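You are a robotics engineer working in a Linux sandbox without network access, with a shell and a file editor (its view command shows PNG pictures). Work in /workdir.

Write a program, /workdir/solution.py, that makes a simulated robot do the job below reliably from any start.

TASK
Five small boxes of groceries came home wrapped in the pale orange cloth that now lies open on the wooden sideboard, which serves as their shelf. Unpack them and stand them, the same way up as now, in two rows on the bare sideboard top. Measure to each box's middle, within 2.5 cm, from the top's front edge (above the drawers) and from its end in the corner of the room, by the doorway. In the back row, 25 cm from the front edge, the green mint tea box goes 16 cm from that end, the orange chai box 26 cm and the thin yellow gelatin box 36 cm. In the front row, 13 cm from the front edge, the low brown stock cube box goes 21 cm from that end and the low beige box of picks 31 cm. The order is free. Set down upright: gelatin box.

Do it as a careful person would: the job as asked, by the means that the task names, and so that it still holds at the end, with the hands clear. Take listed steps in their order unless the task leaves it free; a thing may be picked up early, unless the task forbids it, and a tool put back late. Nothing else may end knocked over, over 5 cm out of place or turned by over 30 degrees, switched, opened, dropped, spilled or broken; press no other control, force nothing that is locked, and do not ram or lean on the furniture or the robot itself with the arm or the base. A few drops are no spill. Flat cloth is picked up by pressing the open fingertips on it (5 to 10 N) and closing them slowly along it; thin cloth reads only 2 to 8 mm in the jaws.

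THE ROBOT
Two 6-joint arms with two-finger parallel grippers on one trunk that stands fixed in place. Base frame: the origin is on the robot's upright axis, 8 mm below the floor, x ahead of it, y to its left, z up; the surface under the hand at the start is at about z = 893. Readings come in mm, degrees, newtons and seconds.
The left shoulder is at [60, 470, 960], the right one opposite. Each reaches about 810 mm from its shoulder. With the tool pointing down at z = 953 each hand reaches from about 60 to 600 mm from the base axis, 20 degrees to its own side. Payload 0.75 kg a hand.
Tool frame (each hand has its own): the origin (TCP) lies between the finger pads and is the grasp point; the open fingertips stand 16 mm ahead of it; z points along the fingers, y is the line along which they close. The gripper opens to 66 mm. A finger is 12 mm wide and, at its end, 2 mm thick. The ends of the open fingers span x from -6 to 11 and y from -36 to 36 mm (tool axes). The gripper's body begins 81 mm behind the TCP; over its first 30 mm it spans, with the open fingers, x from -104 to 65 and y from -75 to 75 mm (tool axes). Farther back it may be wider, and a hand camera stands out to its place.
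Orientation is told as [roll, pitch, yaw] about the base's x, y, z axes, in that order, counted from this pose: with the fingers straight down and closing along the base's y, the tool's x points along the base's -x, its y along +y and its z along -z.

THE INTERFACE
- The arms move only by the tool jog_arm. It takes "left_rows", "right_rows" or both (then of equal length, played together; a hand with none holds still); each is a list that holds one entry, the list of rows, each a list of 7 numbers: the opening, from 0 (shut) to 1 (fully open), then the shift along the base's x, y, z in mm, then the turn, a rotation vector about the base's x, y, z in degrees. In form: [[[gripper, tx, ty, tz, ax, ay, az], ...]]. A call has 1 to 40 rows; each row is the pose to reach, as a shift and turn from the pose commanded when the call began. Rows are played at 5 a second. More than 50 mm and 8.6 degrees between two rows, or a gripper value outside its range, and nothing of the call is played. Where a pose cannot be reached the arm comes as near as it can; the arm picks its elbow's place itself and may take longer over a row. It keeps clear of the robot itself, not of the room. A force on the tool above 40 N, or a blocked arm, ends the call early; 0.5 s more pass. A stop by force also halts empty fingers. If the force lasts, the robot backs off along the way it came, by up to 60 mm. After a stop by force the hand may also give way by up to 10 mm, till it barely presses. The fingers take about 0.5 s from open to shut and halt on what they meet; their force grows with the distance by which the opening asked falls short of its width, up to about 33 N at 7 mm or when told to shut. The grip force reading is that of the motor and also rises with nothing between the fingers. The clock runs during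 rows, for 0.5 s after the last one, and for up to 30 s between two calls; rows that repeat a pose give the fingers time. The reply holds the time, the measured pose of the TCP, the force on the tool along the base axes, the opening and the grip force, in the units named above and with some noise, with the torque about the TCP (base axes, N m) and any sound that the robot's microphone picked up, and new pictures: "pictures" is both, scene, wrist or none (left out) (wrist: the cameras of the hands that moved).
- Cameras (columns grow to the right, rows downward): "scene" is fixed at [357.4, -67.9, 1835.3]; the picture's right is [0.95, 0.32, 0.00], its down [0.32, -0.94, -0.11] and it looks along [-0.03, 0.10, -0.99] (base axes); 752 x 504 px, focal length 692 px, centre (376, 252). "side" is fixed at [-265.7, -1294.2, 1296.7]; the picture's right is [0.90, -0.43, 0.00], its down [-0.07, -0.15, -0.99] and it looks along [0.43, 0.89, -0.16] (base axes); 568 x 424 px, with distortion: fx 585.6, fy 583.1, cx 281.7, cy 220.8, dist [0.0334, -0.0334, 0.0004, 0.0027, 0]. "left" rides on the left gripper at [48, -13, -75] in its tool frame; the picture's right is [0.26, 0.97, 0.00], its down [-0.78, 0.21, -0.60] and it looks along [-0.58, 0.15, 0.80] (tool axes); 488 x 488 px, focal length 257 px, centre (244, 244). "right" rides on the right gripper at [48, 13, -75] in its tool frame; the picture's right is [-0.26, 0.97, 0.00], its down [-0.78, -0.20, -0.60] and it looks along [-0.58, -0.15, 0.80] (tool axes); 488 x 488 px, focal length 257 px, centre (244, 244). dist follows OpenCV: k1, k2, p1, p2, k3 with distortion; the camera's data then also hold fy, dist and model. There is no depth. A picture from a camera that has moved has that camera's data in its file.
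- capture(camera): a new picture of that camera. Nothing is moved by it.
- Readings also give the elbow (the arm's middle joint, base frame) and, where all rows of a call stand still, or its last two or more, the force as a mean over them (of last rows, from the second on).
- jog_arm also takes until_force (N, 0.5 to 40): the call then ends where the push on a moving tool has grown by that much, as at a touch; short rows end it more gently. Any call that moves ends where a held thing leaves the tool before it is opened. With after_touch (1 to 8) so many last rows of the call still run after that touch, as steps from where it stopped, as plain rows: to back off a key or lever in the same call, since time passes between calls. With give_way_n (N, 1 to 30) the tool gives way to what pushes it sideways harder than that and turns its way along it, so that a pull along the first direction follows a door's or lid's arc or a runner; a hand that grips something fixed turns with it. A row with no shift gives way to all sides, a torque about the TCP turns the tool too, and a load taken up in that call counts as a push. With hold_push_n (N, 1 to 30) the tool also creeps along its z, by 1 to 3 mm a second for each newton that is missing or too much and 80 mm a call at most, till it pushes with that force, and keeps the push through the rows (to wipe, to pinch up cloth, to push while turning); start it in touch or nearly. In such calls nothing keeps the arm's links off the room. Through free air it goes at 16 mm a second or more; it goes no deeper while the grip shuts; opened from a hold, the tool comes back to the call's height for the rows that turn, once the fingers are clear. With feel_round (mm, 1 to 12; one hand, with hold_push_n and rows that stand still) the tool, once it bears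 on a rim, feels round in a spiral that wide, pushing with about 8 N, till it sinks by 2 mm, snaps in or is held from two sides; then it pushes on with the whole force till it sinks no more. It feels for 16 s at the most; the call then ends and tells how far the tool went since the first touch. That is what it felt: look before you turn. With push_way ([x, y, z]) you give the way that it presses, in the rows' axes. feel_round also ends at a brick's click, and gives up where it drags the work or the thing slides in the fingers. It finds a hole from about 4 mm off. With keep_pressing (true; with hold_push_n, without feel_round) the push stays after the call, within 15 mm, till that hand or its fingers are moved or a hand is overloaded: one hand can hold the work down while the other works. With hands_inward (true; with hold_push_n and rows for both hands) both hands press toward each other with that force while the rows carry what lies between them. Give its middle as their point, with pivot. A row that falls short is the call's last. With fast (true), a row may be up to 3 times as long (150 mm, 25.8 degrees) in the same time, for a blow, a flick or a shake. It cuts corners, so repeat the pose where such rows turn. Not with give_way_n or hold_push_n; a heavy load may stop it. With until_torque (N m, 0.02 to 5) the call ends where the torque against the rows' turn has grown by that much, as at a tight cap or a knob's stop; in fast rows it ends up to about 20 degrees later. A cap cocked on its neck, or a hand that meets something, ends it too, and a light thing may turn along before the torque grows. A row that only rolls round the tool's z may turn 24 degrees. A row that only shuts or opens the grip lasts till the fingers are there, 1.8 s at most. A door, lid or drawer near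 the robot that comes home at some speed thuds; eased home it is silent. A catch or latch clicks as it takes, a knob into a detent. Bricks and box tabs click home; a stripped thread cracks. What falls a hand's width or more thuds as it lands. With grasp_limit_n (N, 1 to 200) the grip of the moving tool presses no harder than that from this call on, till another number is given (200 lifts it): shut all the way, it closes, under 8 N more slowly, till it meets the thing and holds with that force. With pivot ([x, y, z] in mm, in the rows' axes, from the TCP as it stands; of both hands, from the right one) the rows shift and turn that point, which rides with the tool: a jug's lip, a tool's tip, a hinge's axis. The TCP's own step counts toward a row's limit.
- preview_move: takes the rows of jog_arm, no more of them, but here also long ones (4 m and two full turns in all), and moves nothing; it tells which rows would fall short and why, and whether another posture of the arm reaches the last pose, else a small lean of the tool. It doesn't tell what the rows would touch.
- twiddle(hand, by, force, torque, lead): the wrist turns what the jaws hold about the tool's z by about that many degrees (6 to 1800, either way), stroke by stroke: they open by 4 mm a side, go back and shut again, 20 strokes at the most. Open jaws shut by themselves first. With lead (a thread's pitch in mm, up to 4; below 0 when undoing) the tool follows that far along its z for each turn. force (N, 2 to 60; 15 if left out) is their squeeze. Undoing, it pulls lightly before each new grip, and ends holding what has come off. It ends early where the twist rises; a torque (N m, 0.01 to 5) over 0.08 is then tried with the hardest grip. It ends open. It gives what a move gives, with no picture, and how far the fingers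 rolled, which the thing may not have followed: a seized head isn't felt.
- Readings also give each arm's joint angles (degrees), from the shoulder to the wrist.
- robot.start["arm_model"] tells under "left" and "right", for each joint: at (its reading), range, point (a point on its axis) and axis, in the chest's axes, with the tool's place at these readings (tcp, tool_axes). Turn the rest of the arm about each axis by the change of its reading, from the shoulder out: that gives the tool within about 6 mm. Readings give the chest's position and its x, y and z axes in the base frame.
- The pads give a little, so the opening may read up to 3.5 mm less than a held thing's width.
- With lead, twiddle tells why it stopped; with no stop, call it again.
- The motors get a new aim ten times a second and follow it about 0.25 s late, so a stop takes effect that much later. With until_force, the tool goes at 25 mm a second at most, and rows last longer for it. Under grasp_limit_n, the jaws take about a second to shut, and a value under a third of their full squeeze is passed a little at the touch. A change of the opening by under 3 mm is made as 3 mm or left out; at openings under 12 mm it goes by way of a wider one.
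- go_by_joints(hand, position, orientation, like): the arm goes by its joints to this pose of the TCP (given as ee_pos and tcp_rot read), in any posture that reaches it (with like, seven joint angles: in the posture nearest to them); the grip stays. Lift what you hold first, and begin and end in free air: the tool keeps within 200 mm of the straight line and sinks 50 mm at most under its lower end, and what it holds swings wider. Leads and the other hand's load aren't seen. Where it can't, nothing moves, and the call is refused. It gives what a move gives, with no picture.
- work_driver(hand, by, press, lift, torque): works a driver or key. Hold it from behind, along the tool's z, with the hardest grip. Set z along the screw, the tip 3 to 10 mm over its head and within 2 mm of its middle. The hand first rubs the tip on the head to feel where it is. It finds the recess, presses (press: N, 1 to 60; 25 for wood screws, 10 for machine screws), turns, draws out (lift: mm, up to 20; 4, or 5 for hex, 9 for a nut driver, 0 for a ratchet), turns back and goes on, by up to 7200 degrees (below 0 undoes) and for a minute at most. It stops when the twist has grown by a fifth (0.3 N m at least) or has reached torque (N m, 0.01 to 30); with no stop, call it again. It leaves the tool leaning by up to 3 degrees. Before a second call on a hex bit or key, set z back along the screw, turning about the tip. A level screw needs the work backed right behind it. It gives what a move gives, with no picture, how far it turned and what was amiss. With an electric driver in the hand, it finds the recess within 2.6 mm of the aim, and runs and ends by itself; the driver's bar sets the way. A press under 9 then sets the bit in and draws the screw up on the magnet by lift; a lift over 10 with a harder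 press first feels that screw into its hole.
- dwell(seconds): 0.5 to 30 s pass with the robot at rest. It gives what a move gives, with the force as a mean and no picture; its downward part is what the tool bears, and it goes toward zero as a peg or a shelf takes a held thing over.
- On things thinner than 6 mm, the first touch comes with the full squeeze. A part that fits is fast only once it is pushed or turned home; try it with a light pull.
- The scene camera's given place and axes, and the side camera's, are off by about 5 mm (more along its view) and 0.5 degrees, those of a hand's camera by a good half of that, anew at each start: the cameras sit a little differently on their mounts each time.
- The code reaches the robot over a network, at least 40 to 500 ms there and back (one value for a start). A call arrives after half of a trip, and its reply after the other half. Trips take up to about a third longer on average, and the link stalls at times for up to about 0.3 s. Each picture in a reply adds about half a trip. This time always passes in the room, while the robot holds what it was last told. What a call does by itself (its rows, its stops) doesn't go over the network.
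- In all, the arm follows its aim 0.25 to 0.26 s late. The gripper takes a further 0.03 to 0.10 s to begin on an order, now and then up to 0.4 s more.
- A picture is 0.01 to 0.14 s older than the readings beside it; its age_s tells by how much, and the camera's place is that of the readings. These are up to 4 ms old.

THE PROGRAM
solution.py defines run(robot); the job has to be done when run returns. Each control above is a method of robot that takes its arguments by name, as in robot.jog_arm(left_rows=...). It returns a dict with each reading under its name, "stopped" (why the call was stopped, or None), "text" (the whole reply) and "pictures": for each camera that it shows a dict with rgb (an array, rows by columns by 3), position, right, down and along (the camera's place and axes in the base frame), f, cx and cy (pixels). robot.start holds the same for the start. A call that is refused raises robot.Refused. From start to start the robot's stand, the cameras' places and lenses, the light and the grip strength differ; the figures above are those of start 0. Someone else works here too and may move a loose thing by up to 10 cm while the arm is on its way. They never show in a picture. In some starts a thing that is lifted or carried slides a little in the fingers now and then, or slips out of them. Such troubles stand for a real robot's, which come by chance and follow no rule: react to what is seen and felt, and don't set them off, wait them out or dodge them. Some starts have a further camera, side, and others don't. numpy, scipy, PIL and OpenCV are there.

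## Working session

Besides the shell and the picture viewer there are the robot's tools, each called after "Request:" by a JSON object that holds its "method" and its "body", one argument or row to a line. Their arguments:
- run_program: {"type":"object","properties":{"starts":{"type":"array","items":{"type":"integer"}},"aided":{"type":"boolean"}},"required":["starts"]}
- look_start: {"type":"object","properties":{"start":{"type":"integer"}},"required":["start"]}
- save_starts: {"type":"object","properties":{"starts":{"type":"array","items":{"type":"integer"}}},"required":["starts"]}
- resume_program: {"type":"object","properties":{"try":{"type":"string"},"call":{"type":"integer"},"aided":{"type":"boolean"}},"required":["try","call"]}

Start 0 reads:
time_s: 0.0
left_ee_pos: [335.0, 251.2, 1082.3]
left_tcp_rot: [0.4, 0.4, -0.1]
left_force: [0.5, -0.1, 0.8]
left_moment: [0.03, -0.03, 0.02]
left_width: 65.9
left_finger_force: 0.0
left_joint angles: [38.6, -1.0, 0.0, 87.0, 0.0, 94.6, 38.4]
left_elbow: [101.9, 436.0, 1261.0]
right_ee_pos: [281.7, -69.5, 1080.6]
right_tcp_rot: [-0.7, 0.4, 0.0]
right_force: [-0.1, 0.3, 1.0]
right_moment: [0.01, 0.02, 0.02]
right_width: 65.9
right_finger_force: 0.1
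right_joint angles: [61.0, 22.0, 0.0, 55.6, 0.0, 103.2, 60.9]
right_elbow: [141.0, -322.9, 1215.9]
chest position: [0.1, -0.1, 960.1]
chest axes: [[1.0, -0.0001, 0.0], [0.0001, 1.0, 0.0], [0.0, 0.0, 1.0]]
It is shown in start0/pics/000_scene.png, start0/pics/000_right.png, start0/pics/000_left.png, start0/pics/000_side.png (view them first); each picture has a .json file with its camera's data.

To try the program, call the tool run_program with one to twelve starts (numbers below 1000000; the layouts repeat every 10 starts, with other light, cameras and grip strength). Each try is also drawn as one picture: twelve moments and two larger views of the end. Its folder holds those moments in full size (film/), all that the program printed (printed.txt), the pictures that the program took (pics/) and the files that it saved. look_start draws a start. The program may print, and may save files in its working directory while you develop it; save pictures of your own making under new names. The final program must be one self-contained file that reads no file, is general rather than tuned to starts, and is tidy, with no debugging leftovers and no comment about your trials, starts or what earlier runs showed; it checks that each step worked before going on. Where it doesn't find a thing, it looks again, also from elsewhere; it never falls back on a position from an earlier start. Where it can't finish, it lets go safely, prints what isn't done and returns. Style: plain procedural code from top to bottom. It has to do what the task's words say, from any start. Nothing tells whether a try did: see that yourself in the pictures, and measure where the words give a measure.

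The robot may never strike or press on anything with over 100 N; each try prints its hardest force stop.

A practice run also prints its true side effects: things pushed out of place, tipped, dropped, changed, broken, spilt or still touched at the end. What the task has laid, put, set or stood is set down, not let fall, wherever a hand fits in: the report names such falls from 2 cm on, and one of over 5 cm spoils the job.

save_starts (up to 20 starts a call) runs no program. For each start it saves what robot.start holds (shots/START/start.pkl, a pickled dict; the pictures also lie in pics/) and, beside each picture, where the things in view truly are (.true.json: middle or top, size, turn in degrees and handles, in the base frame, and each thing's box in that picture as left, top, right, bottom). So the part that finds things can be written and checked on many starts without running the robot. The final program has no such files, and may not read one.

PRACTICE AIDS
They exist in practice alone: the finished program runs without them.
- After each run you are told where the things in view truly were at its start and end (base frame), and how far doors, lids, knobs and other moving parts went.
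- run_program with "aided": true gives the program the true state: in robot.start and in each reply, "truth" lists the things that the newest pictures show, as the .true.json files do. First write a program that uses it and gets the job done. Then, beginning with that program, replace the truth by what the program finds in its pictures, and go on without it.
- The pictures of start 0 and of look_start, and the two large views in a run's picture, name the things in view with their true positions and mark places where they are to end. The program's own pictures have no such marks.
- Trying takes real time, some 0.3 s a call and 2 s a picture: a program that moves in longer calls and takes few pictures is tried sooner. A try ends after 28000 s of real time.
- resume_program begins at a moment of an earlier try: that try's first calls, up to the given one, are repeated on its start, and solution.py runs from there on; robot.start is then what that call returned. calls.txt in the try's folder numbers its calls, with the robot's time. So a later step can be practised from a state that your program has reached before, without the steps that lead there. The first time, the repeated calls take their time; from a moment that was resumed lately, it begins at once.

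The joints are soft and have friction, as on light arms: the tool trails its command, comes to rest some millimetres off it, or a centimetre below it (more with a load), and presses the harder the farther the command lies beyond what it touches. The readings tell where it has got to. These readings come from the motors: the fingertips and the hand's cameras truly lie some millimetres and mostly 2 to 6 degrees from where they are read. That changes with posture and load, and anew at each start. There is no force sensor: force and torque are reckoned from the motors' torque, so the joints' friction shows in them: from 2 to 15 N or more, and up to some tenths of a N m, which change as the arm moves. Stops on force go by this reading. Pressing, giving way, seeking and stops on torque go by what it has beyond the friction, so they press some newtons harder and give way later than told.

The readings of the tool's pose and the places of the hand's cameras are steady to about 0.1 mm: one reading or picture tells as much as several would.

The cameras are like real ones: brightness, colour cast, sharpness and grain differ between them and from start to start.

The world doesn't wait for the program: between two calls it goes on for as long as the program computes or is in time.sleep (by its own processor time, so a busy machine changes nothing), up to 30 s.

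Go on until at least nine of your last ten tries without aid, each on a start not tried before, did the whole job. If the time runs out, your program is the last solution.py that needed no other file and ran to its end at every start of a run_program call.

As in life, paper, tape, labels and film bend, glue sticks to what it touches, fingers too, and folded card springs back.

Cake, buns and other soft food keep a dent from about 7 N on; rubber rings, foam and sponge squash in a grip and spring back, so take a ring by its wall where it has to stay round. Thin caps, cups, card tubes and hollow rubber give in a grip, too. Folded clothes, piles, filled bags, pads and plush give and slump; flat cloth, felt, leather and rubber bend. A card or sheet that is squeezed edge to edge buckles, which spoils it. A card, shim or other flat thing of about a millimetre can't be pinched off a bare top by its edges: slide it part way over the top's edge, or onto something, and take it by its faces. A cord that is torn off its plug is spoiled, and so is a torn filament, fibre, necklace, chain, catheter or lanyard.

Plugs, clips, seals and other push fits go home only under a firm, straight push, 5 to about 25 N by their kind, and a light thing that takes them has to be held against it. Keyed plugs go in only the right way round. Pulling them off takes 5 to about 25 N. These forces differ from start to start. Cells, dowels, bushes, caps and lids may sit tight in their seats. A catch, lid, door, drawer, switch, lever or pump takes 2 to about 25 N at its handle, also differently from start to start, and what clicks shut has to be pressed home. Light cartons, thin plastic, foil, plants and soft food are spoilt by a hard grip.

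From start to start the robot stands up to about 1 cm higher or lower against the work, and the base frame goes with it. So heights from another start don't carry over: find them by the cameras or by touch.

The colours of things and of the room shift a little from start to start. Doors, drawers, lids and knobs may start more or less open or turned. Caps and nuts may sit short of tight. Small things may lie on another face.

```bash
cd /workdir; ls -laR . | head -50; cat start0/pics/*.json; nproc; python3 -c "import cv2, scipy, numpy; print(cv2.__version__, scipy.__version__, numpy.__version__)"
```

```text
.:
total 16
drwxr-xr-x  4 agent agent 4096 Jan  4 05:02 .
drwxr-xr-x 22 root  root  4096 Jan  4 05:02 ..
drwxr-xr-x  2 agent agent 4096 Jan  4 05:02 pics
drwxr-xr-x  3 agent agent 4096 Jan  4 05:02 start0

./pics:
total 8
drwxr-xr-x 2 agent agent 4096 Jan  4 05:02 .
drwxr-xr-x 4 agent agent 4096 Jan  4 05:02 ..

./start0:
total 12
drwxr-xr-x 3 agent agent 4096 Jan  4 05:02 .
drwxr-xr-x 4 agent agent 4096 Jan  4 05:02 ..
drwxr-xr-x 2 agent agent 4096 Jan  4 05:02 pics

./start0/pics:
total 1584
drwxr-xr-x 2 agent agent   4096 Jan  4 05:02 .
drwxr-xr-x 3 agent agent   4096 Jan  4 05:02 ..
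-rw-r--r-- 1 agent agent    195 Jan  1  1970 000_left.json
-rw-r--r-- 1 agent agent 350770 Jan  1  1970 000_left.png
-rw-r--r-- 1 agent agent    198 Jan  1  1970 000_right.json
-rw-r--r-- 1 agent agent 359819 Jan  1  1970 000_right.png
-rw-r--r-- 1 agent agent    194 Jan  1  1970 000_scene.json
-rw-r--r-- 1 agent agent 584621 Jan  1  1970 000_scene.png
-rw-r--r-- 1 agent agent    277 Jan  1  1970 000_side.json
-rw-r--r-- 1 agent agent 298114 Jan  1  1970 000_side.png
{"position": [287.4, 238.2, 1157.9], "right": [-0.2535, 0.9673, 0.0084], "down": [0.7802, 0.1993, 0.5929], "along": [0.5718, 0.1568, -0.8053], "f": 256.9, "cx": 244.0, "cy": 244.0, "age_s": 0.02}{"position": [234.4, -57.5, 1155.9], "right": [0.2555, 0.9667, -0.0143], "down": [0.7796, -0.1972, 0.5944], "along": [0.5718, -0.1631, -0.8041], "f": 256.9, "cx": 244.0, "cy": 244.0, "age_s": 0.034}{"position": [357.4, -67.9, 1835.3], "right": [0.948, 0.3183, 0.0], "down": [0.3165, -0.9426, -0.1067], "along": [-0.0339, 0.1011, -0.9943], "f": 692.4, "cx": 376.0, "cy": 252.0, "age_s": 0.026}{"position": [-265.7, -1294.2, 1296.7], "right": [0.9012, -0.4335, 0.0], "down": [-0.0698, -0.1452, -0.9869], "along": [0.4278, 0.8894, -0.1611], "f": 585.6, "cx": 281.7, "cy": 220.8, "fy": 583.1, "dist": [0.0334, -0.0334, 0.0004, 0.0027, 0], "model": "radial", "age_s": 0.044}2
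4.12.0 1.16.1 2.3.5
```

View /workdir/start0/pics/000_scene.png

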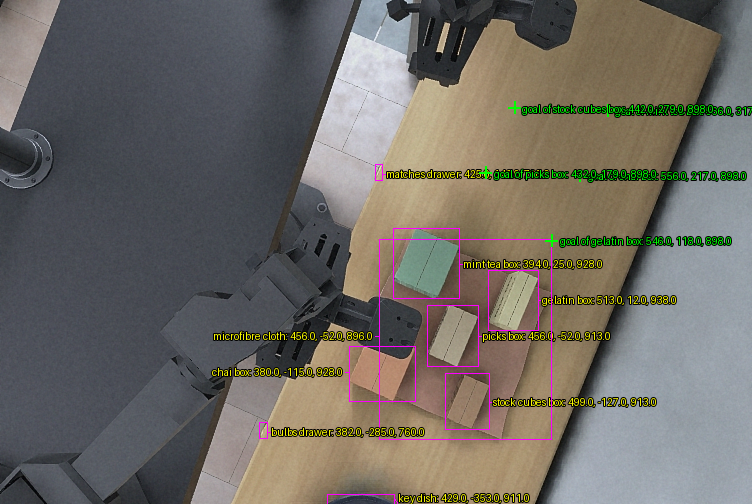

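View /workdir/start0/pics/000_right.png

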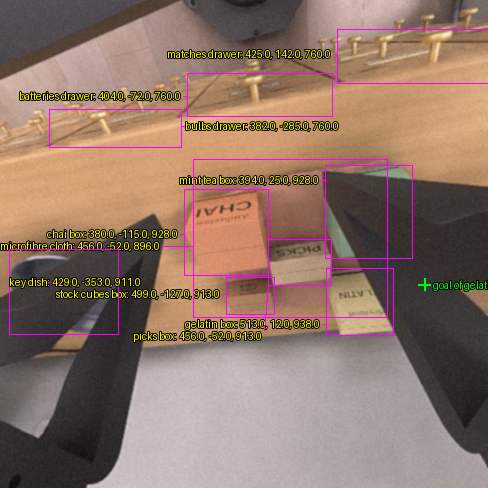

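View /workdir/start0/pics/000_left.png

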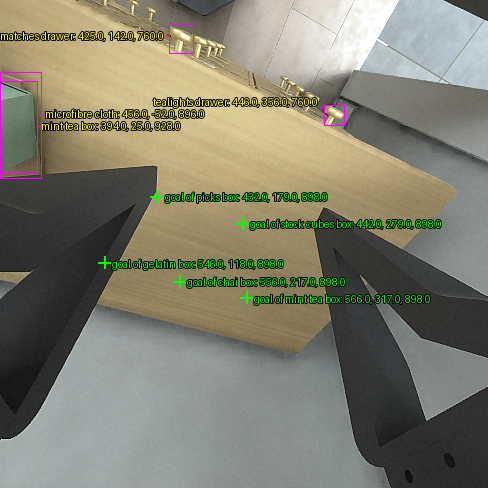

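View /workdir/start0/pics/000_side.png

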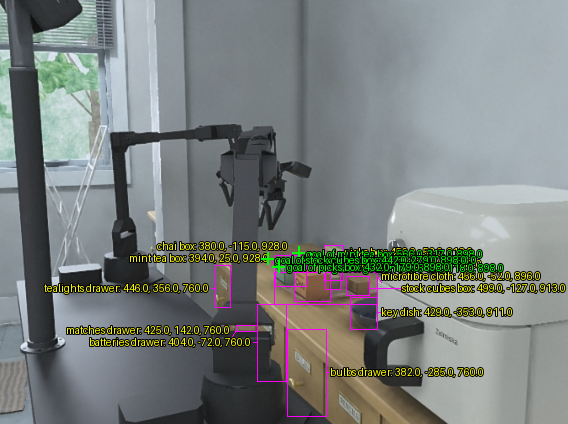

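Request:
{"method": "save_starts", "body": {
  "starts": [0,1,2,3,4,5,6,7,8,9,10,11,12,13,14,15,16,17,18,19]
}}

```text
shots/0: start.pkl, pics/000_scene.true.json, pics/000_right.true.json, pics/000_left.true.json, pics/000_side.true.json
shots/1: start.pkl, pics/000_scene.true.json, pics/000_right.true.json, pics/000_left.true.json, pics/000_side.true.json
shots/2: start.pkl, pics/000_scene.true.json, pics/000_right.true.json, pics/000_left.true.json, pics/000_side.true.json
shots/3: start.pkl, pics/000_scene.true.json, pics/000_right.true.json, pics/000_left.true.json, pics/000_side.true.json
shots/4: start.pkl, pics/000_scene.true.json, pics/000_right.true.json, pics/000_left.true.json, pics/000_side.true.json
shots/5: start.pkl, pics/000_scene.true.json, pics/000_right.true.json, pics/000_left.true.json, pics/000_side.true.json
shots/6: start.pkl, pics/000_scene.true.json, pics/000_right.true.json, pics/000_left.true.json, pics/000_side.true.json
shots/7: start.pkl, pics/000_scene.true.json, pics/000_right.true.json, pics/000_left.true.json, pics/000_side.true.json
shots/8: start.pkl, pics/000_scene.true.json, pics/000_right.true.json, pics/000_left.true.json, pics/000_side.true.json
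shots/9: start.pkl, pics/000_scene.true.json, pics/000_right.true.json, pics/000_left.true.json, pics/000_side.true.json
shots/10: start.pkl, pics/000_scene.true.json, pics/000_right.true.json, pics/000_left.true.json, pics/000_side.true.json
shots/11: start.pkl, pics/000_scene.true.json, pics/000_right.true.json, pics/000_left.true.json, pics/000_side.true.json
shots/12: start.pkl, pics/000_scene.true.json, pics/000_right.true.json, pics/000_left.true.json, pics/000_side.true.json
shots/13: start.pkl, pics/000_scene.true.json, pics/000_right.true.json, pics/000_left.true.json, pics/000_side.true.json
shots/14: start.pkl, pics/000_scene.true.json, pics/000_right.true.json, pics/000_left.true.json, pics/000_side.true.json
shots/15: start.pkl, pics/000_scene.true.json, pics/000_right.true.json, pics/000_left.true.json, pics/000_side.true.json
shots/16: start.pkl, pics/000_scene.true.json, pics/000_right.true.json, pics/000_left.true.json, pics/000_side.true.json
shots/17: start.pkl, pics/000_scene.true.json, pics/000_right.true.json, pics/000_left.true.json, pics/000_side.true.json
shots/18: start.pkl, pics/000_scene.true.json, pics/000_right.true.json, pics/000_left.true.json, pics/000_side.true.json
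shots/19: start.pkl, pics/000_scene.true.json, pics/000_right.true.json, pics/000_left.true.json, pics/000_side.true.json
```

```bash
cd /workdir; ls shots/0 shots/0/pics; cat shots/0/pics/000_scene.true.json; echo; python3 -c "
import pickle
d=pickle.load(open('shots/0/start.pkl','rb'))
for k,v in d.items():
    if k=='pictures':
        for c,p in v.items():
            print(c,{a:(b if a!='rgb' else b.shape) for a,b in p.items()})
    else: print(k,':',v)
"
```

```text
shots/0:
pics
start.pkl

shots/0/pics:
000_left.json
000_left.png
000_left.true.json
000_right.json
000_right.png
000_right.true.json
000_scene.json
000_scene.png
000_scene.true.json
000_side.json
000_side.png
000_side.true.json
{"time_s": 0.0, "things": [{"name": "mint tea box", "centre": [394.0, 25.0, 928.0], "size": [70.0, 60.0, 60.0], "yaw": 84.0, "tilt": 0, "foot_top_z": [898.0, 958.0], "box": [393, 228, 459, 298]}, {"name": "sideboard top", "top": [446.0, -184.0, 893.0], "size": [1240.0, 300.0], "yaw": -96.0}, {"name": "chai box", "centre": [380.0, -115.0, 928.0], "size": [70.0, 60.0, 60.0], "yaw": 84.0, "tilt": 0, "foot_top_z": [898.0, 958.0], "box": [349, 346, 415, 401]}, {"name": "gelatin box", "centre": [513.0, 12.0, 938.0], "size": [70.0, 25.0, 80.0], "yaw": 84.0, "tilt": 0, "foot_top_z": [898.0, 978.0], "box": [488, 270, 538, 330]}, {"name": "stock cubes box", "centre": [499.0, -127.0, 913.0], "size": [60.0, 35.0, 30.0], "yaw": 84.0, "tilt": 0, "foot_top_z": [898.0, 929.0], "box": [445, 373, 489, 429]}, {"name": "picks box", "centre": [456.0, -52.0, 913.0], "size": [70.0, 40.0, 30.0], "yaw": 84.0, "tilt": 0, "foot_top_z": [898.0, 928.0], "box": [427, 305, 478, 366]}, {"name": "microfibre cloth", "centre": [456.0, -52.0, 896.0], "corners": [[361.0, 52.0, 896.0], [352.0, -152.0, 896.0], [558.0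, -161.0, 896.0], [567.0, 43.0, 897.0]], "top_z": 897.0, "own_corners": [[558.0, -161.0, 896.0], [567.0, 43.0, 897.0], [361.0, 52.0, 896.0], [352.0, -152.0, 896.0]], "lies_open": 1.0, "box": [379, 239, 551, 439]}, {"name": "batteries drawer", "centre": [404.0, -72.0, 760.0], "handles": [[269.0, -58.0, 767.0]], "moves": "slides", "axis": [-1.0, 0.1, 0.0], "now": 0.0, "shut_open": [0.0, 260.0]}, {"name": "matches drawer", "centre": [425.0, 142.0, 760.0], "handles": [[291.0, 155.0, 767.0]], "moves": "slides", "axis": [-1.0, 0.1, 0.0], "now": 0.0, "shut_open": [0.0, 260.0], "box": [375, 164, 382, 180]}, {"name": "tealights drawer", "centre": [446.0, 356.0, 760.0], "handles": [[312.0, 369.0, 767.0]], "moves": "slides", "axis": [-1.0, 0.1, 0.0], "now": 0.0, "shut_open": [0.0, 260.0]}, {"name": "key dish", "centre": [429.0, -353.0, 911.0], "size": [160.0, 152.0, 36.0], "yaw": 84.0, "tilt": 0, "foot_top_z": [893.0, 930.0], "box": [327, 494, 394, 504]}, {"name": "bulbs drawer", "centre": [382.0, -285.0, 760.0], "handles": [[248.0, -272.0, 767.0]], "moves": "slides", "axis": [-1.0, 0.1, 0.0], "now": 0.0, "shut_open": [0.0, 260.0], "box": [259, 422, 267, 438]}]}
stopped : None
text : time_s: 0.0
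left_ee_pos: [335.0, 251.2, 1082.3]
left_tcp_rot: [0.4, 0.4, -0.1]
left_force: [0.5, -0.1, 0.8]
left_moment: [0.03, -0.03, 0.02]
left_width: 65.9
left_finger_force: 0.0
left_joint angles: [38.6, -1.0, 0.0, 87.0, 0.0, 94.6, 38.4]
left_elbow: [101.9, 436.0, 1261.0]
right_ee_pos: [281.7, -69.5, 1080.6]
right_tcp_rot: [-0.7, 0.4, 0.0]
right_force: [-0.1, 0.3, 1.0]
right_moment: [0.01, 0.02, 0.02]
right_width: 65.9
right_finger_force: 0.1
right_joint angles: [61.0, 22.0, 0.0, 55.6, 0.0, 103.2, 60.9]
right_elbow: [141.0, -322.9, 1215.9]
chest position: [0.1, -0.1, 960.1]
chest axes: [[1.0, -0.0001, 0.0], [0.0001, 1.0, 0.0], [0.0, 0.0, 1.0]]
time_s : 0.0
left_ee_pos : [335.0, 251.2, 1082.3]
left_tcp_rot : [0.4, 0.4, -0.1]
left_force : [0.5, -0.1, 0.8]
left_moment : [0.03, -0.03, 0.02]
left_width : 65.9
left_finger_force : 0.0
left_joint angles : [38.6, -1.0, 0.0, 87.0, 0.0, 94.6, 38.4]
left_elbow : [101.9, 436.0, 1261.0]
right_ee_pos : [281.7, -69.5, 1080.6]
right_tcp_rot : [-0.7, 0.4, 0.0]
right_force : [-0.1, 0.3, 1.0]
right_moment : [0.01, 0.02, 0.02]
right_width : 65.9
right_finger_force : 0.1
right_joint angles : [61.0, 22.0, 0.0, 55.6, 0.0, 103.2, 60.9]
right_elbow : [141.0, -322.9, 1215.9]
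chest position : [0.1, -0.1, 960.1]
chest axes : [[1.0, -0.0001, 0.0], [0.0001, 1.0, 0.0], [0.0, 0.0, 1.0]]
scene {'position': array([ 357.4,  -67.9, 1835.3]), 'right': array([0.948 , 0.3183, 0.    ]), 'down': array([ 0.3165, -0.9426, -0.1067]), 'along': array([-0.0339,  0.1011, -0.9943]), 'f': 692.4, 'cx': 376.0, 'cy': 252.0, 'age_s': 0.026, 'rgb': (504, 752, 3)}
right {'position': array([ 234.4,  -57.5, 1155.9]), 'right': array([ 0.2555,  0.9667, -0.0143]), 'down': array([ 0.7796, -0.1972,  0.5944]), 'along': array([ 0.5718, -0.1631, -0.8041]), 'f': 256.9, 'cx': 244.0, 'cy': 244.0, 'age_s': 0.034, 'rgb': (488, 488, 3)}
left {'position': array([ 287.4,  238.2, 1157.9]), 'right': array([-0.2535,  0.9673,  0.0084]), 'down': array([0.7802, 0.1993, 0.5929]), 'along': array([ 0.5718,  0.1568, -0.8053]), 'f': 256.9, 'cx': 244.0, 'cy': 244.0, 'age_s': 0.02, 'rgb': (488, 488, 3)}
side {'position': array([ -265.7, -1294.2,  1296.7]), 'right': array([ 0.9012, -0.4335,  0.    ]), 'down': array([-0.0698, -0.1452, -0.9869]), 'along': array([ 0.4278,  0.8894, -0.1611]), 'f': 585.6, 'cx': 281.7, 'cy': 220.8, 'fy': 583.1, 'dist': array([ 0.0334, -0.0334,  0.0004,  0.0027,  0.    ]), 'model': 'radial', 'age_s': 0.044, 'rgb': (424, 568, 3)}
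arm_model : {'left': {'at': [38.55, -1.04, 0.0, 87.03, -0.04, 94.62, 38.39], 'range': [[-175.0, 175.0], [-104.0, 70.0], [0.0, 0.0], [2.0, 178.0], [-175.0, 175.0], [-105.0, 126.0], [-175.0, 175.0]], 'point': [[60.0, 470.0, -48.0], [60.0, 470.0, 0.0], [60.0, 470.0, 0.0], [102.3, 436.3, 301.0], [258.3, 311.9, 315.0], [336.3, 249.8, 322.0], [335.5, 250.5, 217.3]], 'axis': [[0.0, 0.0, -1.0], [0.6233, 0.782, 0.0], [0.0, 0.0, 0.0], [0.6233, 0.782, 0.0], [-0.7801, 0.6217, -0.07], [0.6232, 0.7821, 0.0008], [0.0078, -0.0072, 0.9999]], 'slides': [False, False, False, False, False, False, False], 'tcp': [334.8, 251.2, 122.3], 'tool_axes': [[-1.0, 0.0019, 0.007], [0.002, 1.0, 0.0072], [-0.007, 0.0072, -1.0]]}, 'right': {'at': [61.03, 22.0, 0.0, 55.6, 0.02, 103.24, 60.93], 'range': [[-175.0, 175.0], [-104.0, 70.0], [0.0, 0.0], [2.0, 178.0], [-175.0, 175.0], [-105.0, 126.0], [-175.0, 175.0]], 'point': [[60.0, -470.0, -48.1], [60.0, -470.0, 0.0], [60.0, -470.0, 0.0], [141.2, -323.4, 255.8], [235.8, -152.5, 298.8], [283.1, -67.0, 320.2], [282.3, -68.4, 215.5]], 'axis': [[0.0, 0.0, 1.0], [-0.8749, 0.4844, 0.0], [0.0, 0.0, 0.0], [-0.8749, 0.4844, 0.0], [0.4731, 0.8545, 0.2146], [-0.8749, 0.4843, 0.0003], [-0.0074, -0.0128, -0.9999]], 'slides': [False, False, False, False, False, False, False], 'tcp': [281.7, -69.6, 120.5], 'tool_axes': [[-1.0, -0.0009, 0.0066], [-0.001, 0.9999, -0.0128], [-0.0066, -0.0128, -0.9999]]}}
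```

```bash
cd /workdir; mkdir -p v; python3 -c "
import pickle, numpy as np
from PIL import Image
for g in range(0,20,4):
    ims=[pickle.load(open(f'shots/{s}/start.pkl','rb'))['pictures']['scene']['rgb'] for s in range(g,g+4)]
    print([i.shape for i in ims])
    H=max(i.shape[0] for i in ims);W=max(i.shape[1] for i in ims)
    M=np.zeros((2*H,2*W,3),np.uint8)
    for k,i in enumerate(ims): M[(k//2)*H:(k//2)*H+i.shape[0],(k%2)*W:(k%2)*W+i.shape[1]]=i
    Image.fromarray(M).save(f'v/scene{g}.png')
"
```

```text
[(504, 752, 3), (504, 752, 3), (504, 752, 3), (504, 752, 3)]
[(504, 752, 3), (504, 752, 3), (504, 752, 3), (504, 752, 3)]
[(504, 752, 3), (504, 752, 3), (504, 752, 3), (504, 752, 3)]
[(504, 752, 3), (504, 752, 3), (504, 752, 3), (504, 752, 3)]
[(504, 752, 3), (504, 752, 3), (504, 752, 3), (504, 752, 3)]
```

View /workdir/v/scene0.png

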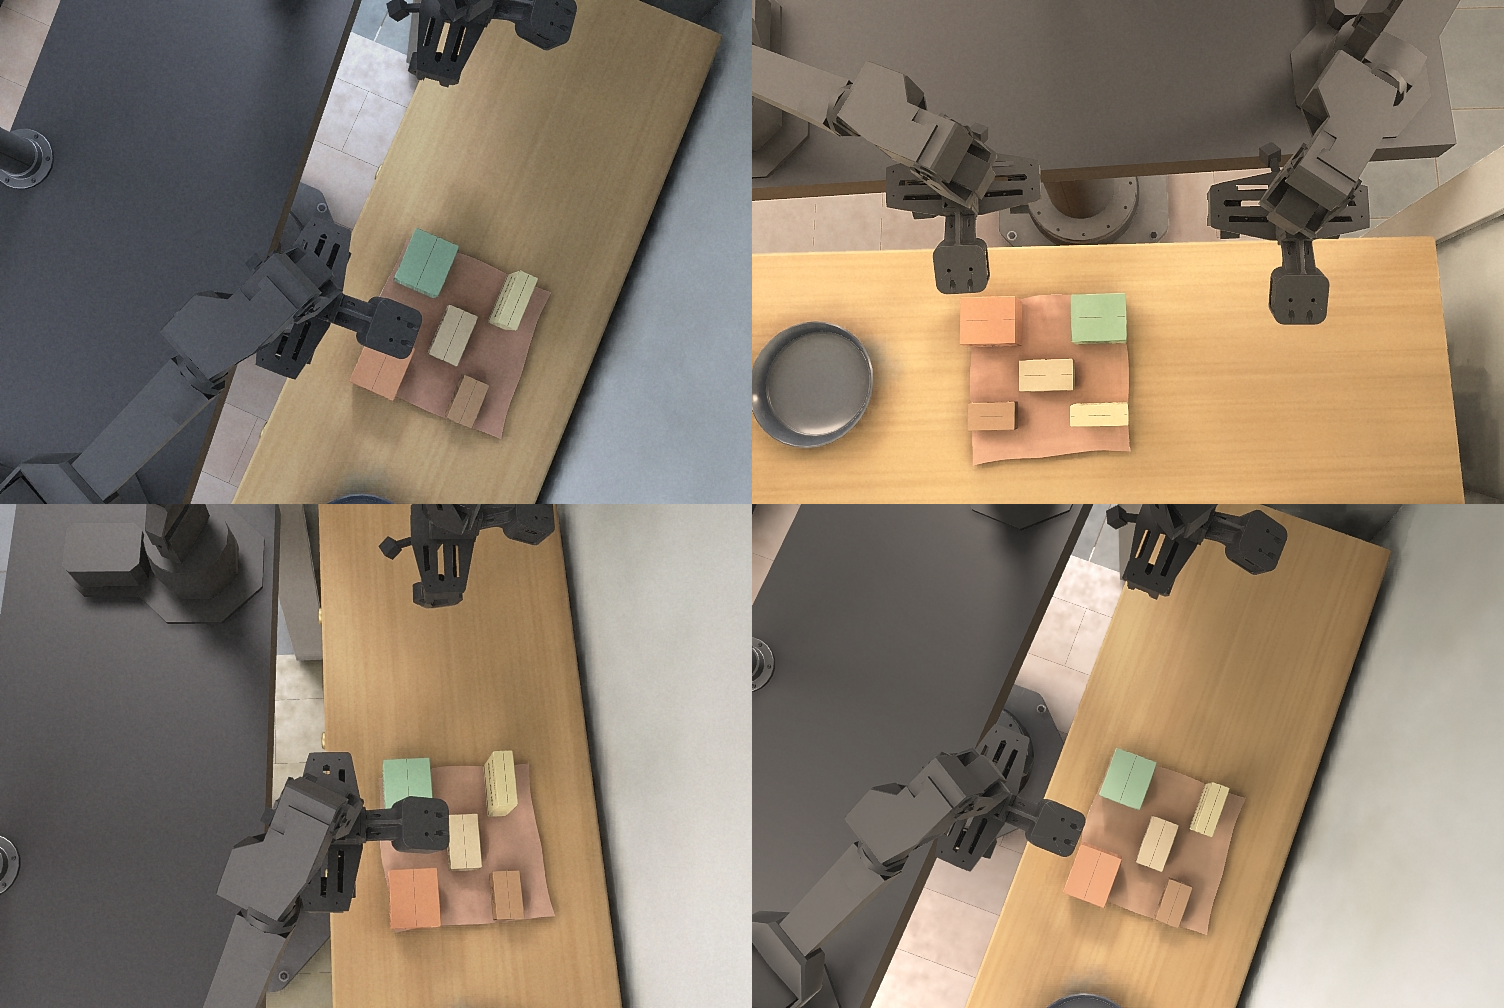

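View /workdir/v/scene4.png

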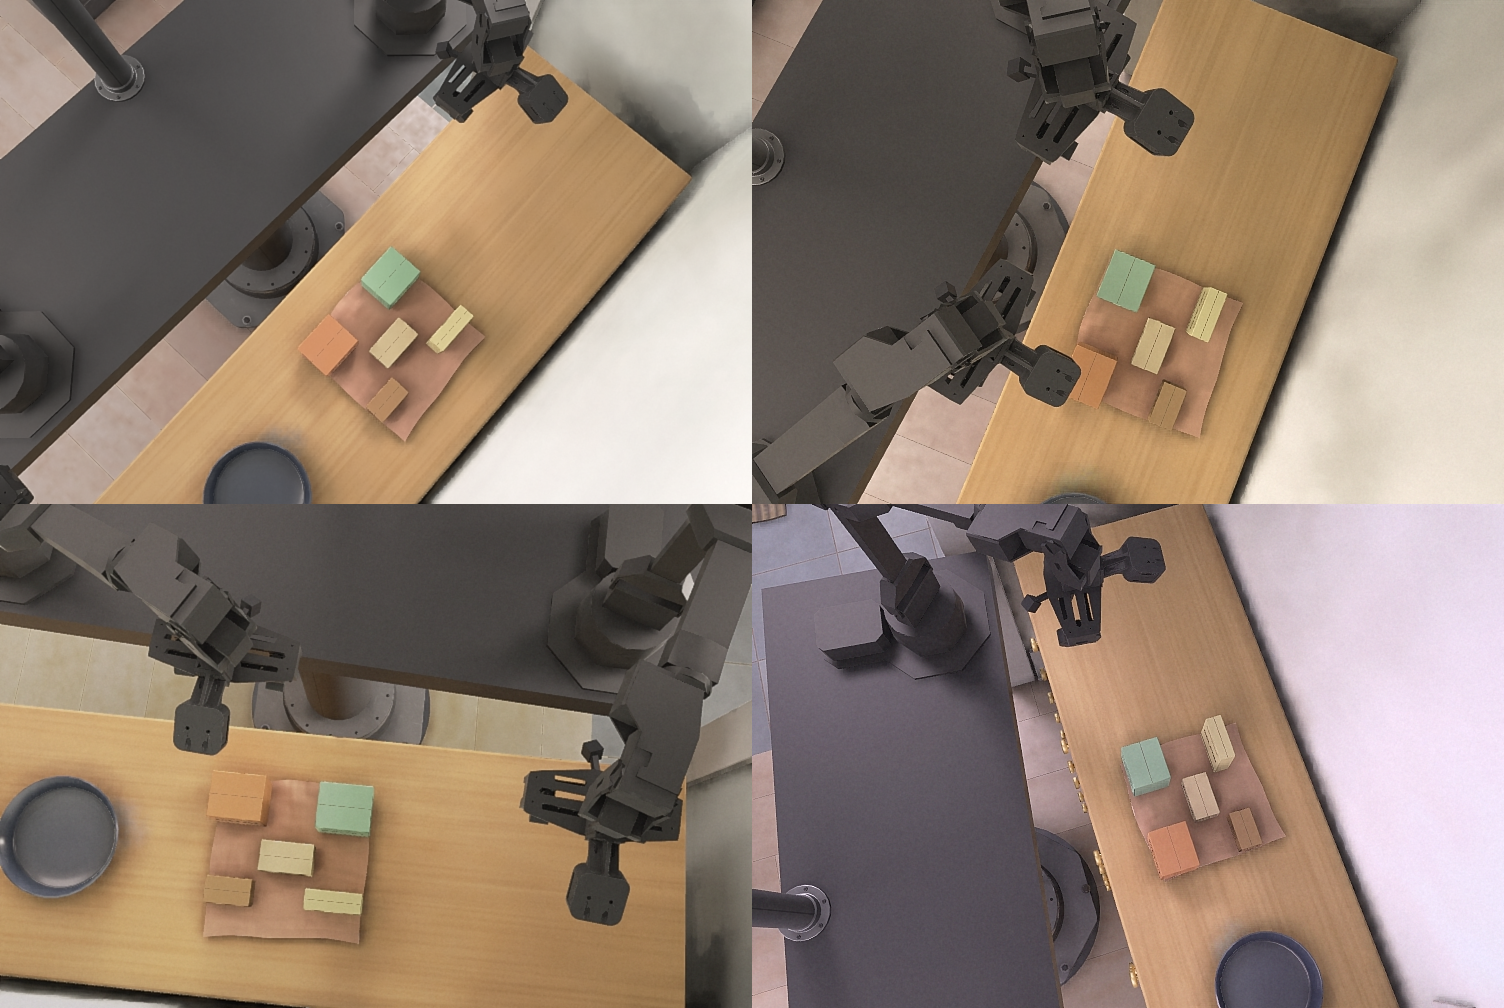

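View /workdir/v/scene8.png

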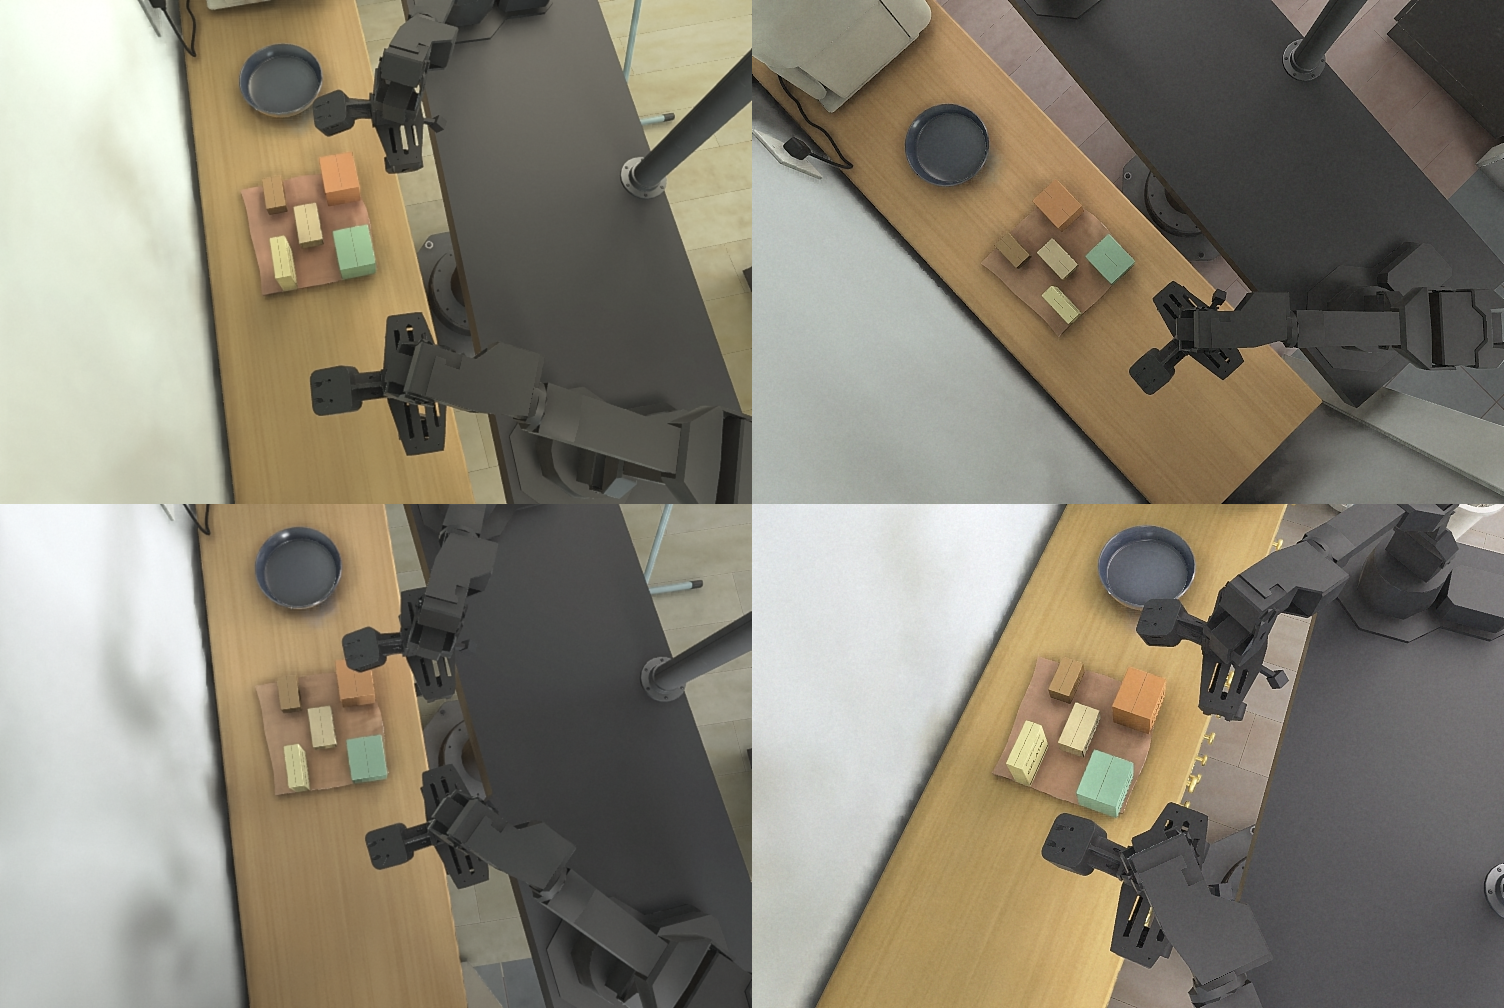

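```bash
cd /workdir; python3 -c "
import pickle, json, numpy as np
for s in range(20):
    d=pickle.load(open(f'shots/{s}/start.pkl','rb'))
    T={}
    import glob
    for f in glob.glob(f'shots/{s}/pics/*.true.json'):
        for t in json.load(open(f))['things']: T[t['name']]=t
    print('--',s,list(d['pictures']),d['left_ee_pos'],d['right_ee_pos'], d['pictures']['scene']['position'], d['pictures']['scene']['f'], d['pictures']['left']['f'])
    print('   ',T['sideboard top'])
    if s<11:
      for n,t in T.items():
        if 'drawer' in n or n=='sideboard top': continue
        print('   ',n,t.get('centre'),t.get('size'),t.get('yaw'),t.get('foot_top_z'))
"
```

```text
-- 0 ['scene', 'right', 'left', 'side'] [335.0, 251.2, 1082.3] [281.7, -69.5, 1080.6] [ 357.4  -67.9 1835.3] 692.4 256.9
    {'name': 'sideboard top', 'top': [446.0, -184.0, 893.0], 'size': [1240.0, 300.0], 'yaw': -96.0}
    mint tea box [394.0, 25.0, 928.0] [70.0, 60.0, 60.0] 84.0 [898.0, 958.0]
    chai box [380.0, -115.0, 928.0] [70.0, 60.0, 60.0] 84.0 [898.0, 958.0]
    gelatin box [513.0, 12.0, 938.0] [70.0, 25.0, 80.0] 84.0 [898.0, 978.0]
    stock cubes box [499.0, -127.0, 913.0] [60.0, 35.0, 30.0] 84.0 [898.0, 929.0]
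    picks box [456.0, -52.0, 913.0] [70.0, 40.0, 30.0] 84.0 [898.0, 928.0]
    microfibre cloth [456.0, -52.0, 896.0] None None None
    key dish [429.0, -353.0, 911.0] [160.0, 152.0, 36.0] 84.0 [893.0, 930.0]
-- 1 ['scene', 'right', 'left', 'side'] [339.5, 244.7, 1097.1] [283.3, -59.9, 1074.0] [ 501.6   81.4 1832.3] 692.4 256.9
    {'name': 'sideboard top', 'top': [478.0, -150.0, 886.0], 'size': [1240.0, 300.0], 'yaw': -92.0}
    mint tea box [413.0, 54.0, 922.0] [70.0, 60.0, 60.0] 88.0 [891.0, 952.0]
    chai box [408.0, -86.0, 922.0] [70.0, 60.0, 60.0] 88.0 [891.0, 952.0]
    gelatin box [533.0, 49.0, 931.0] [70.0, 25.0, 80.0] 88.0 [891.0, 972.0]
    stock cubes box [528.0, -90.0, 907.0] [60.0, 35.0, 30.0] 88.0 [891.0, 922.0]
    picks box [481.0, -18.0, 907.0] [70.0, 40.0, 30.0] 88.0 [892.0, 922.0]
    microfibre cloth [481.0, -18.0, 889.0] None None None
    key dish [471.0, -320.0, 905.0] [160.0, 152.0, 36.0] 88.0 [886.0, 923.0]
-- 2 ['scene', 'right', 'left', 'side'] [404.8, 312.9, 1076.7] [290.6, -11.5, 1073.9] [ 327.8 -107.8 1806.8] 692.4 256.9
    {'name': 'sideboard top', 'top': [456.0, -114.0, 888.0], 'size': [1240.0, 300.0], 'yaw': -88.0}
    mint tea box [376.0, 85.0, 923.0] [70.0, 60.0, 60.0] 92.0 [893.0, 953.0]
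    chai box [381.0, -55.0, 923.0] [70.0, 60.0, 60.0] 92.0 [893.0, 953.0]
    gelatin box [496.0, 90.0, 933.0] [70.0, 25.0, 80.0] 92.0 [893.0, 973.0]
    stock cubes box [501.0, -50.0, 908.0] [60.0, 35.0, 30.0] 92.0 [893.0, 923.0]
    picks box [448.0, 18.0, 908.0] [70.0, 40.0, 30.0] 92.0 [893.0, 923.0]
    microfibre cloth [448.0, 18.0, 891.0] None None None
    key dish [462.0, -284.0, 906.0] [160.0, 152.0, 36.0] 92.0 [888.0, 924.0]
-- 3 ['scene', 'right', 'left', 'side'] [357.2, 308.3, 1120.1] [288.8, -28.7, 1074.8] [ 433.4   28.4 1836.5] 646.3 256.9
    {'name': 'sideboard top', 'top': [500.0, -135.0, 888.0], 'size': [1240.0, 300.0], 'yaw': -87.0}
    mint tea box [418.0, 63.0, 923.0] [70.0, 60.0, 60.0] 93.0 [893.0, 953.0]
    chai box [424.0, -77.0, 923.0] [70.0, 60.0, 60.0] 93.0 [893.0, 953.0]
    gelatin box [538.0, 69.0, 933.0] [70.0, 25.0, 80.0] 93.0 [893.0, 973.0]
    stock cubes box [544.0, -71.0, 908.0] [60.0, 35.0, 30.0] 93.0 [893.0, 923.0]
    picks box [491.0, -4.0, 908.0] [70.0, 40.0, 30.0] 93.0 [893.0, 923.0]
    microfibre cloth [491.0, -4.0, 891.0] None None None
    key dish [508.0, -305.0, 906.0] [160.0, 152.0, 36.0] 93.0 [888.0, 924.0]
-- 4 ['scene', 'right', 'left', 'side'] [314.6, 315.7, 1082.8] [300.0, -470.5, 1157.1] [ 500.9  -66.7 1982.4] 692.4 256.9
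    {'name': 'sideboard top', 'top': [482.0, -128.0, 893.0], 'size': [1240.0, 300.0], 'yaw': -87.0}
    mint tea box [400.0, 70.0, 928.0] [70.0, 60.0, 60.0] 93.0 [898.0, 958.0]
    chai box [407.0, -70.0, 928.0] [70.0, 60.0, 60.0] 93.0 [898.0, 958.0]
    gelatin box [520.0, 76.0, 938.0] [70.0, 25.0, 80.0] 93.0 [898.0, 978.0]
    stock cubes box [527.0, -64.0, 913.0] [60.0, 35.0, 30.0] 93.0 [898.0, 929.0]
    picks box [473.0, 4.0, 913.0] [70.0, 40.0, 30.0] 93.0 [898.0, 928.0]
    air fryer basket [409.0, -642.0, 981.0] None None None
    air fryer [489.0, -638.0, 1048.0] [270.0, 285.0, 310.0] -87.0 [893.0, 1203.0]
    key dish [490.0, -298.0, 911.0] [160.0, 152.0, 36.0] 93.0 [893.0, 930.0]
    air fryer plug [674.0, -399.0, 1058.0] [28.0, 32.0, 26.0] -87.0 [1042.0, 1074.0]
    microfibre cloth [473.0, 3.0, 896.0] None None None
    air fryer cord [661.0, -483.0, 923.0] None None None
-- 5 ['scene', 'right', 'left', 'side'] [270.0, 230.0, 1158.3] [288.8, -26.7, 1068.4] [ 404.3   76.9 1831.9] 638.9 256.9
    {'name': 'sideboard top', 'top': [485.0, -97.0, 882.0], 'size': [1240.0, 300.0], 'yaw': -84.0}
    mint tea box [392.0, 96.0, 917.0] [70.0, 60.0, 60.0] 96.0 [887.0, 947.0]
    chai box [407.0, -43.0, 917.0] [70.0, 60.0, 60.0] 96.0 [887.0, 947.0]
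    gelatin box [512.0, 108.0, 927.0] [70.0, 25.0, 80.0] 96.0 [887.0, 967.0]
    stock cubes box [526.0, -31.0, 902.0] [60.0, 35.0, 30.0] 96.0 [887.0, 918.0]
    picks box [469.0, 34.0, 902.0] [70.0, 40.0, 30.0] 96.0 [887.0, 917.0]
    microfibre cloth [469.0, 34.0, 885.0] None None None
    key dish [502.0, -266.0, 900.0] [160.0, 152.0, 36.0] 96.0 [882.0, 919.0]
-- 6 ['scene', 'right', 'left', 'side'] [390.5, 371.4, 1067.1] [290.0, -15.9, 1065.3] [ 525.7  163.4 1820.6] 692.4 256.9
    {'name': 'sideboard top', 'top': [490.0, -86.0, 878.0], 'size': [1240.0, 300.0], 'yaw': -87.0}
    mint tea box [407.0, 112.0, 913.0] [70.0, 60.0, 60.0] 93.0 [883.0, 943.0]
    chai box [415.0, -28.0, 913.0] [70.0, 60.0, 60.0] 93.0 [883.0, 943.0]
    gelatin box [527.0, 118.0, 923.0] [70.0, 25.0, 80.0] 93.0 [883.0, 963.0]
    stock cubes box [534.0, -21.0, 898.0] [60.0, 35.0, 30.0] 93.0 [883.0, 913.0]
    picks box [481.0, 46.0, 898.0] [70.0, 40.0, 30.0] 93.0 [883.0, 913.0]
    microfibre cloth [481.0, 46.0, 881.0] None None None
    key dish [500.0, -256.0, 896.0] [160.0, 152.0, 36.0] 93.0 [878.0, 915.0]
-- 7 ['scene', 'right', 'left', 'side'] [312.5, 279.0, 1138.2] [300.3, -470.2, 1157.3] [ 299.  -147.2 1986.3] 692.4 256.9
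    {'name': 'sideboard top', 'top': [475.0, -82.0, 881.0], 'size': [1240.0, 300.0], 'yaw': -84.0}
    mint tea box [381.0, 112.0, 916.0] [70.0, 60.0, 60.0] 96.0 [885.0, 946.0]
    chai box [396.0, -28.0, 916.0] [70.0, 60.0, 60.0] 96.0 [885.0, 946.0]
    gelatin box [501.0, 124.0, 925.0] [70.0, 25.0, 80.0] 96.0 [885.0, 966.0]
    stock cubes box [515.0, -15.0, 901.0] [60.0, 35.0, 30.0] 96.0 [886.0, 916.0]
    picks box [458.0, 49.0, 901.0] [70.0, 40.0, 30.0] 96.0 [886.0, 916.0]
    air fryer temperature dial [358.0, -562.0, 1111.0] None None None
    air fryer basket [431.0, -599.0, 969.0] None None None
    air fryer [511.0, -591.0, 1036.0] [270.0, 285.0, 310.0] -84.0 [881.0, 1191.0]
    microfibre cloth [458.0, 49.0, 883.0] None None None
    key dish [493.0, -251.0, 899.0] [160.0, 152.0, 36.0] 96.0 [881.0, 917.0]
    air fryer plug [682.0, -341.0, 1046.0] [28.0, 32.0, 26.0] -84.0 [1030.0, 1062.0]
-- 8 ['scene', 'right', 'left', 'side'] [330.6, 342.5, 1099.6] [290.0, -12.4, 1073.5] [ 380.   391.8 1806.2] 543.8 256.9
    {'name': 'sideboard top', 'top': [456.0, -105.0, 887.0], 'size': [1240.0, 300.0], 'yaw': -87.0}
    mint tea box [374.0, 94.0, 922.0] [70.0, 60.0, 60.0] 93.0 [892.0, 952.0]
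    chai box [381.0, -46.0, 922.0] [70.0, 60.0, 60.0] 93.0 [892.0, 952.0]
    gelatin box [494.0, 99.0, 932.0] [70.0, 25.0, 80.0] 93.0 [891.0, 972.0]
    stock cubes box [500.0, -40.0, 907.0] [60.0, 35.0, 30.0] 93.0 [892.0, 922.0]
    picks box [447.0, 27.0, 907.0] [70.0, 40.0, 30.0] 93.0 [892.0, 922.0]
    microfibre cloth [447.0, 27.0, 890.0] None None None
    key dish [464.0, -274.0, 905.0] [160.0, 152.0, 36.0] 93.0 [887.0, 923.0]
-- 9 ['scene', 'right', 'left', 'side'] [337.3, 248.2, 1077.2] [300.2, -470.0, 1156.8] [ 393.2  153.2 1968.2] 563.3 256.9
    {'name': 'sideboard top', 'top': [457.0, -121.0, 889.0], 'size': [1240.0, 300.0], 'yaw': -86.0}
    mint tea box [370.0, 75.0, 924.0] [70.0, 60.0, 60.0] 94.0 [894.0, 954.0]
    chai box [380.0, -65.0, 924.0] [70.0, 60.0, 60.0] 94.0 [894.0, 954.0]
    gelatin box [489.0, 84.0, 934.0] [70.0, 25.0, 80.0] 94.0 [893.0, 974.0]
    stock cubes box [500.0, -56.0, 909.0] [60.0, 35.0, 30.0] 94.0 [894.0, 924.0]
    picks box [445.0, 10.0, 909.0] [70.0, 40.0, 30.0] 94.0 [894.0, 924.0]
    air fryer temperature dial [327.0, -598.0, 1119.0] None None None
    air fryer [479.0, -631.0, 1044.0] [270.0, 285.0, 310.0] -86.0 [889.0, 1199.0]
    air fryer basket [399.0, -637.0, 977.0] None None None
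    microfibre cloth [445.0, 10.0, 891.0] None None None
    key dish [470.0, -291.0, 907.0] [160.0, 152.0, 36.0] 94.0 [889.0, 925.0]
    air fryer plug [657.0, -387.0, 1054.0] [28.0, 32.0, 26.0] -86.0 [1038.0, 1070.0]
    air fryer cord [647.0, -470.0, 918.0] None None None
-- 10 ['scene', 'right', 'left', 'side'] [312.0, 168.0, 1081.7] [279.9, -75.3, 1080.9] [ 410.4  152.5 1846.5] 532.1 256.9
    {'name': 'sideboard top', 'top': [446.0, -184.0, 893.0], 'size': [1240.0, 300.0], 'yaw': -96.0}
    mint tea box [394.0, 25.0, 928.0] [70.0, 60.0, 60.0] 84.0 [898.0, 958.0]
    chai box [380.0, -115.0, 928.0] [70.0, 60.0, 60.0] 84.0 [898.0, 958.0]
    gelatin box [513.0, 12.0, 938.0] [70.0, 25.0, 80.0] 84.0 [898.0, 978.0]
    stock cubes box [499.0, -127.0, 913.0] [60.0, 35.0, 30.0] 84.0 [898.0, 929.0]
    picks box [456.0, -52.0, 913.0] [70.0, 40.0, 30.0] 84.0 [898.0, 928.0]
    microfibre cloth [456.0, -52.0, 896.0] None None None
    key dish [429.0, -353.0, 911.0] [160.0, 152.0, 36.0] 84.0 [893.0, 930.0]
-- 11 ['scene', 'right', 'left', 'side'] [288.8, 205.1, 1112.8] [281.9, -66.7, 1074.2] [ 289.7  306.5 1818.2] 650.7 256.9
    {'name': 'sideboard top', 'top': [478.0, -150.0, 886.0], 'size': [1240.0, 300.0], 'yaw': -92.0}
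-- 12 ['scene', 'right', 'left', 'side'] [278.7, 219.7, 1158.0] [300.6, -470.0, 1156.7] [ 190.2 -347.7 1934.4] 692.4 256.9
    {'name': 'sideboard top', 'top': [456.0, -114.0, 888.0], 'size': [1240.0, 300.0], 'yaw': -88.0}
-- 13 ['scene', 'right', 'left', 'side'] [405.6, 334.7, 1076.5] [287.8, -36.1, 1075.1] [ 480.9   70.7 1834.8] 661.9 256.9
    {'name': 'sideboard top', 'top': [500.0, -135.0, 888.0], 'size': [1240.0, 300.0], 'yaw': -87.0}
-- 14 ['scene', 'right', 'left', 'side'] [295.7, 297.0, 1183.6] [300.0, -470.4, 1157.4] [ 306.5  160.7 1970.2] 692.4 256.9
    {'name': 'sideboard top', 'top': [482.0, -128.0, 893.0], 'size': [1240.0, 300.0], 'yaw': -87.0}
-- 15 ['scene', 'right', 'left', 'side'] [316.7, 274.4, 1128.9] [288.5, -29.0, 1069.0] [ 325.   350.9 1813.7] 601.4 256.9
    {'name': 'sideboard top', 'top': [485.0, -97.0, 882.0], 'size': [1240.0, 300.0], 'yaw': -84.0}
-- 16 ['scene', 'right', 'left', 'side'] [302.4, 356.1, 1157.7] [288.5, -36.2, 1088.5] [ 446.8  320.6 1818.4] 506.0 256.9
    {'name': 'sideboard top', 'top': [490.0, -86.0, 878.0], 'size': [1240.0, 300.0], 'yaw': -87.0}
-- 17 ['scene', 'right', 'left', 'side'] [310.5, 376.3, 1146.9] [300.3, -470.0, 1157.5] [  78.9  -28.9 1957.6] 692.4 256.9
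    {'name': 'sideboard top', 'top': [475.0, -82.0, 881.0], 'size': [1240.0, 300.0], 'yaw': -84.0}
-- 18 ['scene', 'right', 'left', 'side'] [314.0, 277.2, 1108.5] [289.9, -10.7, 1073.4] [ 386.6  211.7 1841.9] 500.5 256.9
    {'name': 'sideboard top', 'top': [456.0, -105.0, 887.0], 'size': [1240.0, 300.0], 'yaw': -87.0}
-- 19 ['scene', 'right', 'left', 'side'] [269.4, 230.5, 1140.5] [289.5, -23.1, 1074.5] [ 419.5  410.8 1787.3] 532.2 256.9
    {'name': 'sideboard top', 'top': [457.0, -121.0, 889.0], 'size': [1240.0, 300.0], 'yaw': -86.0}
```

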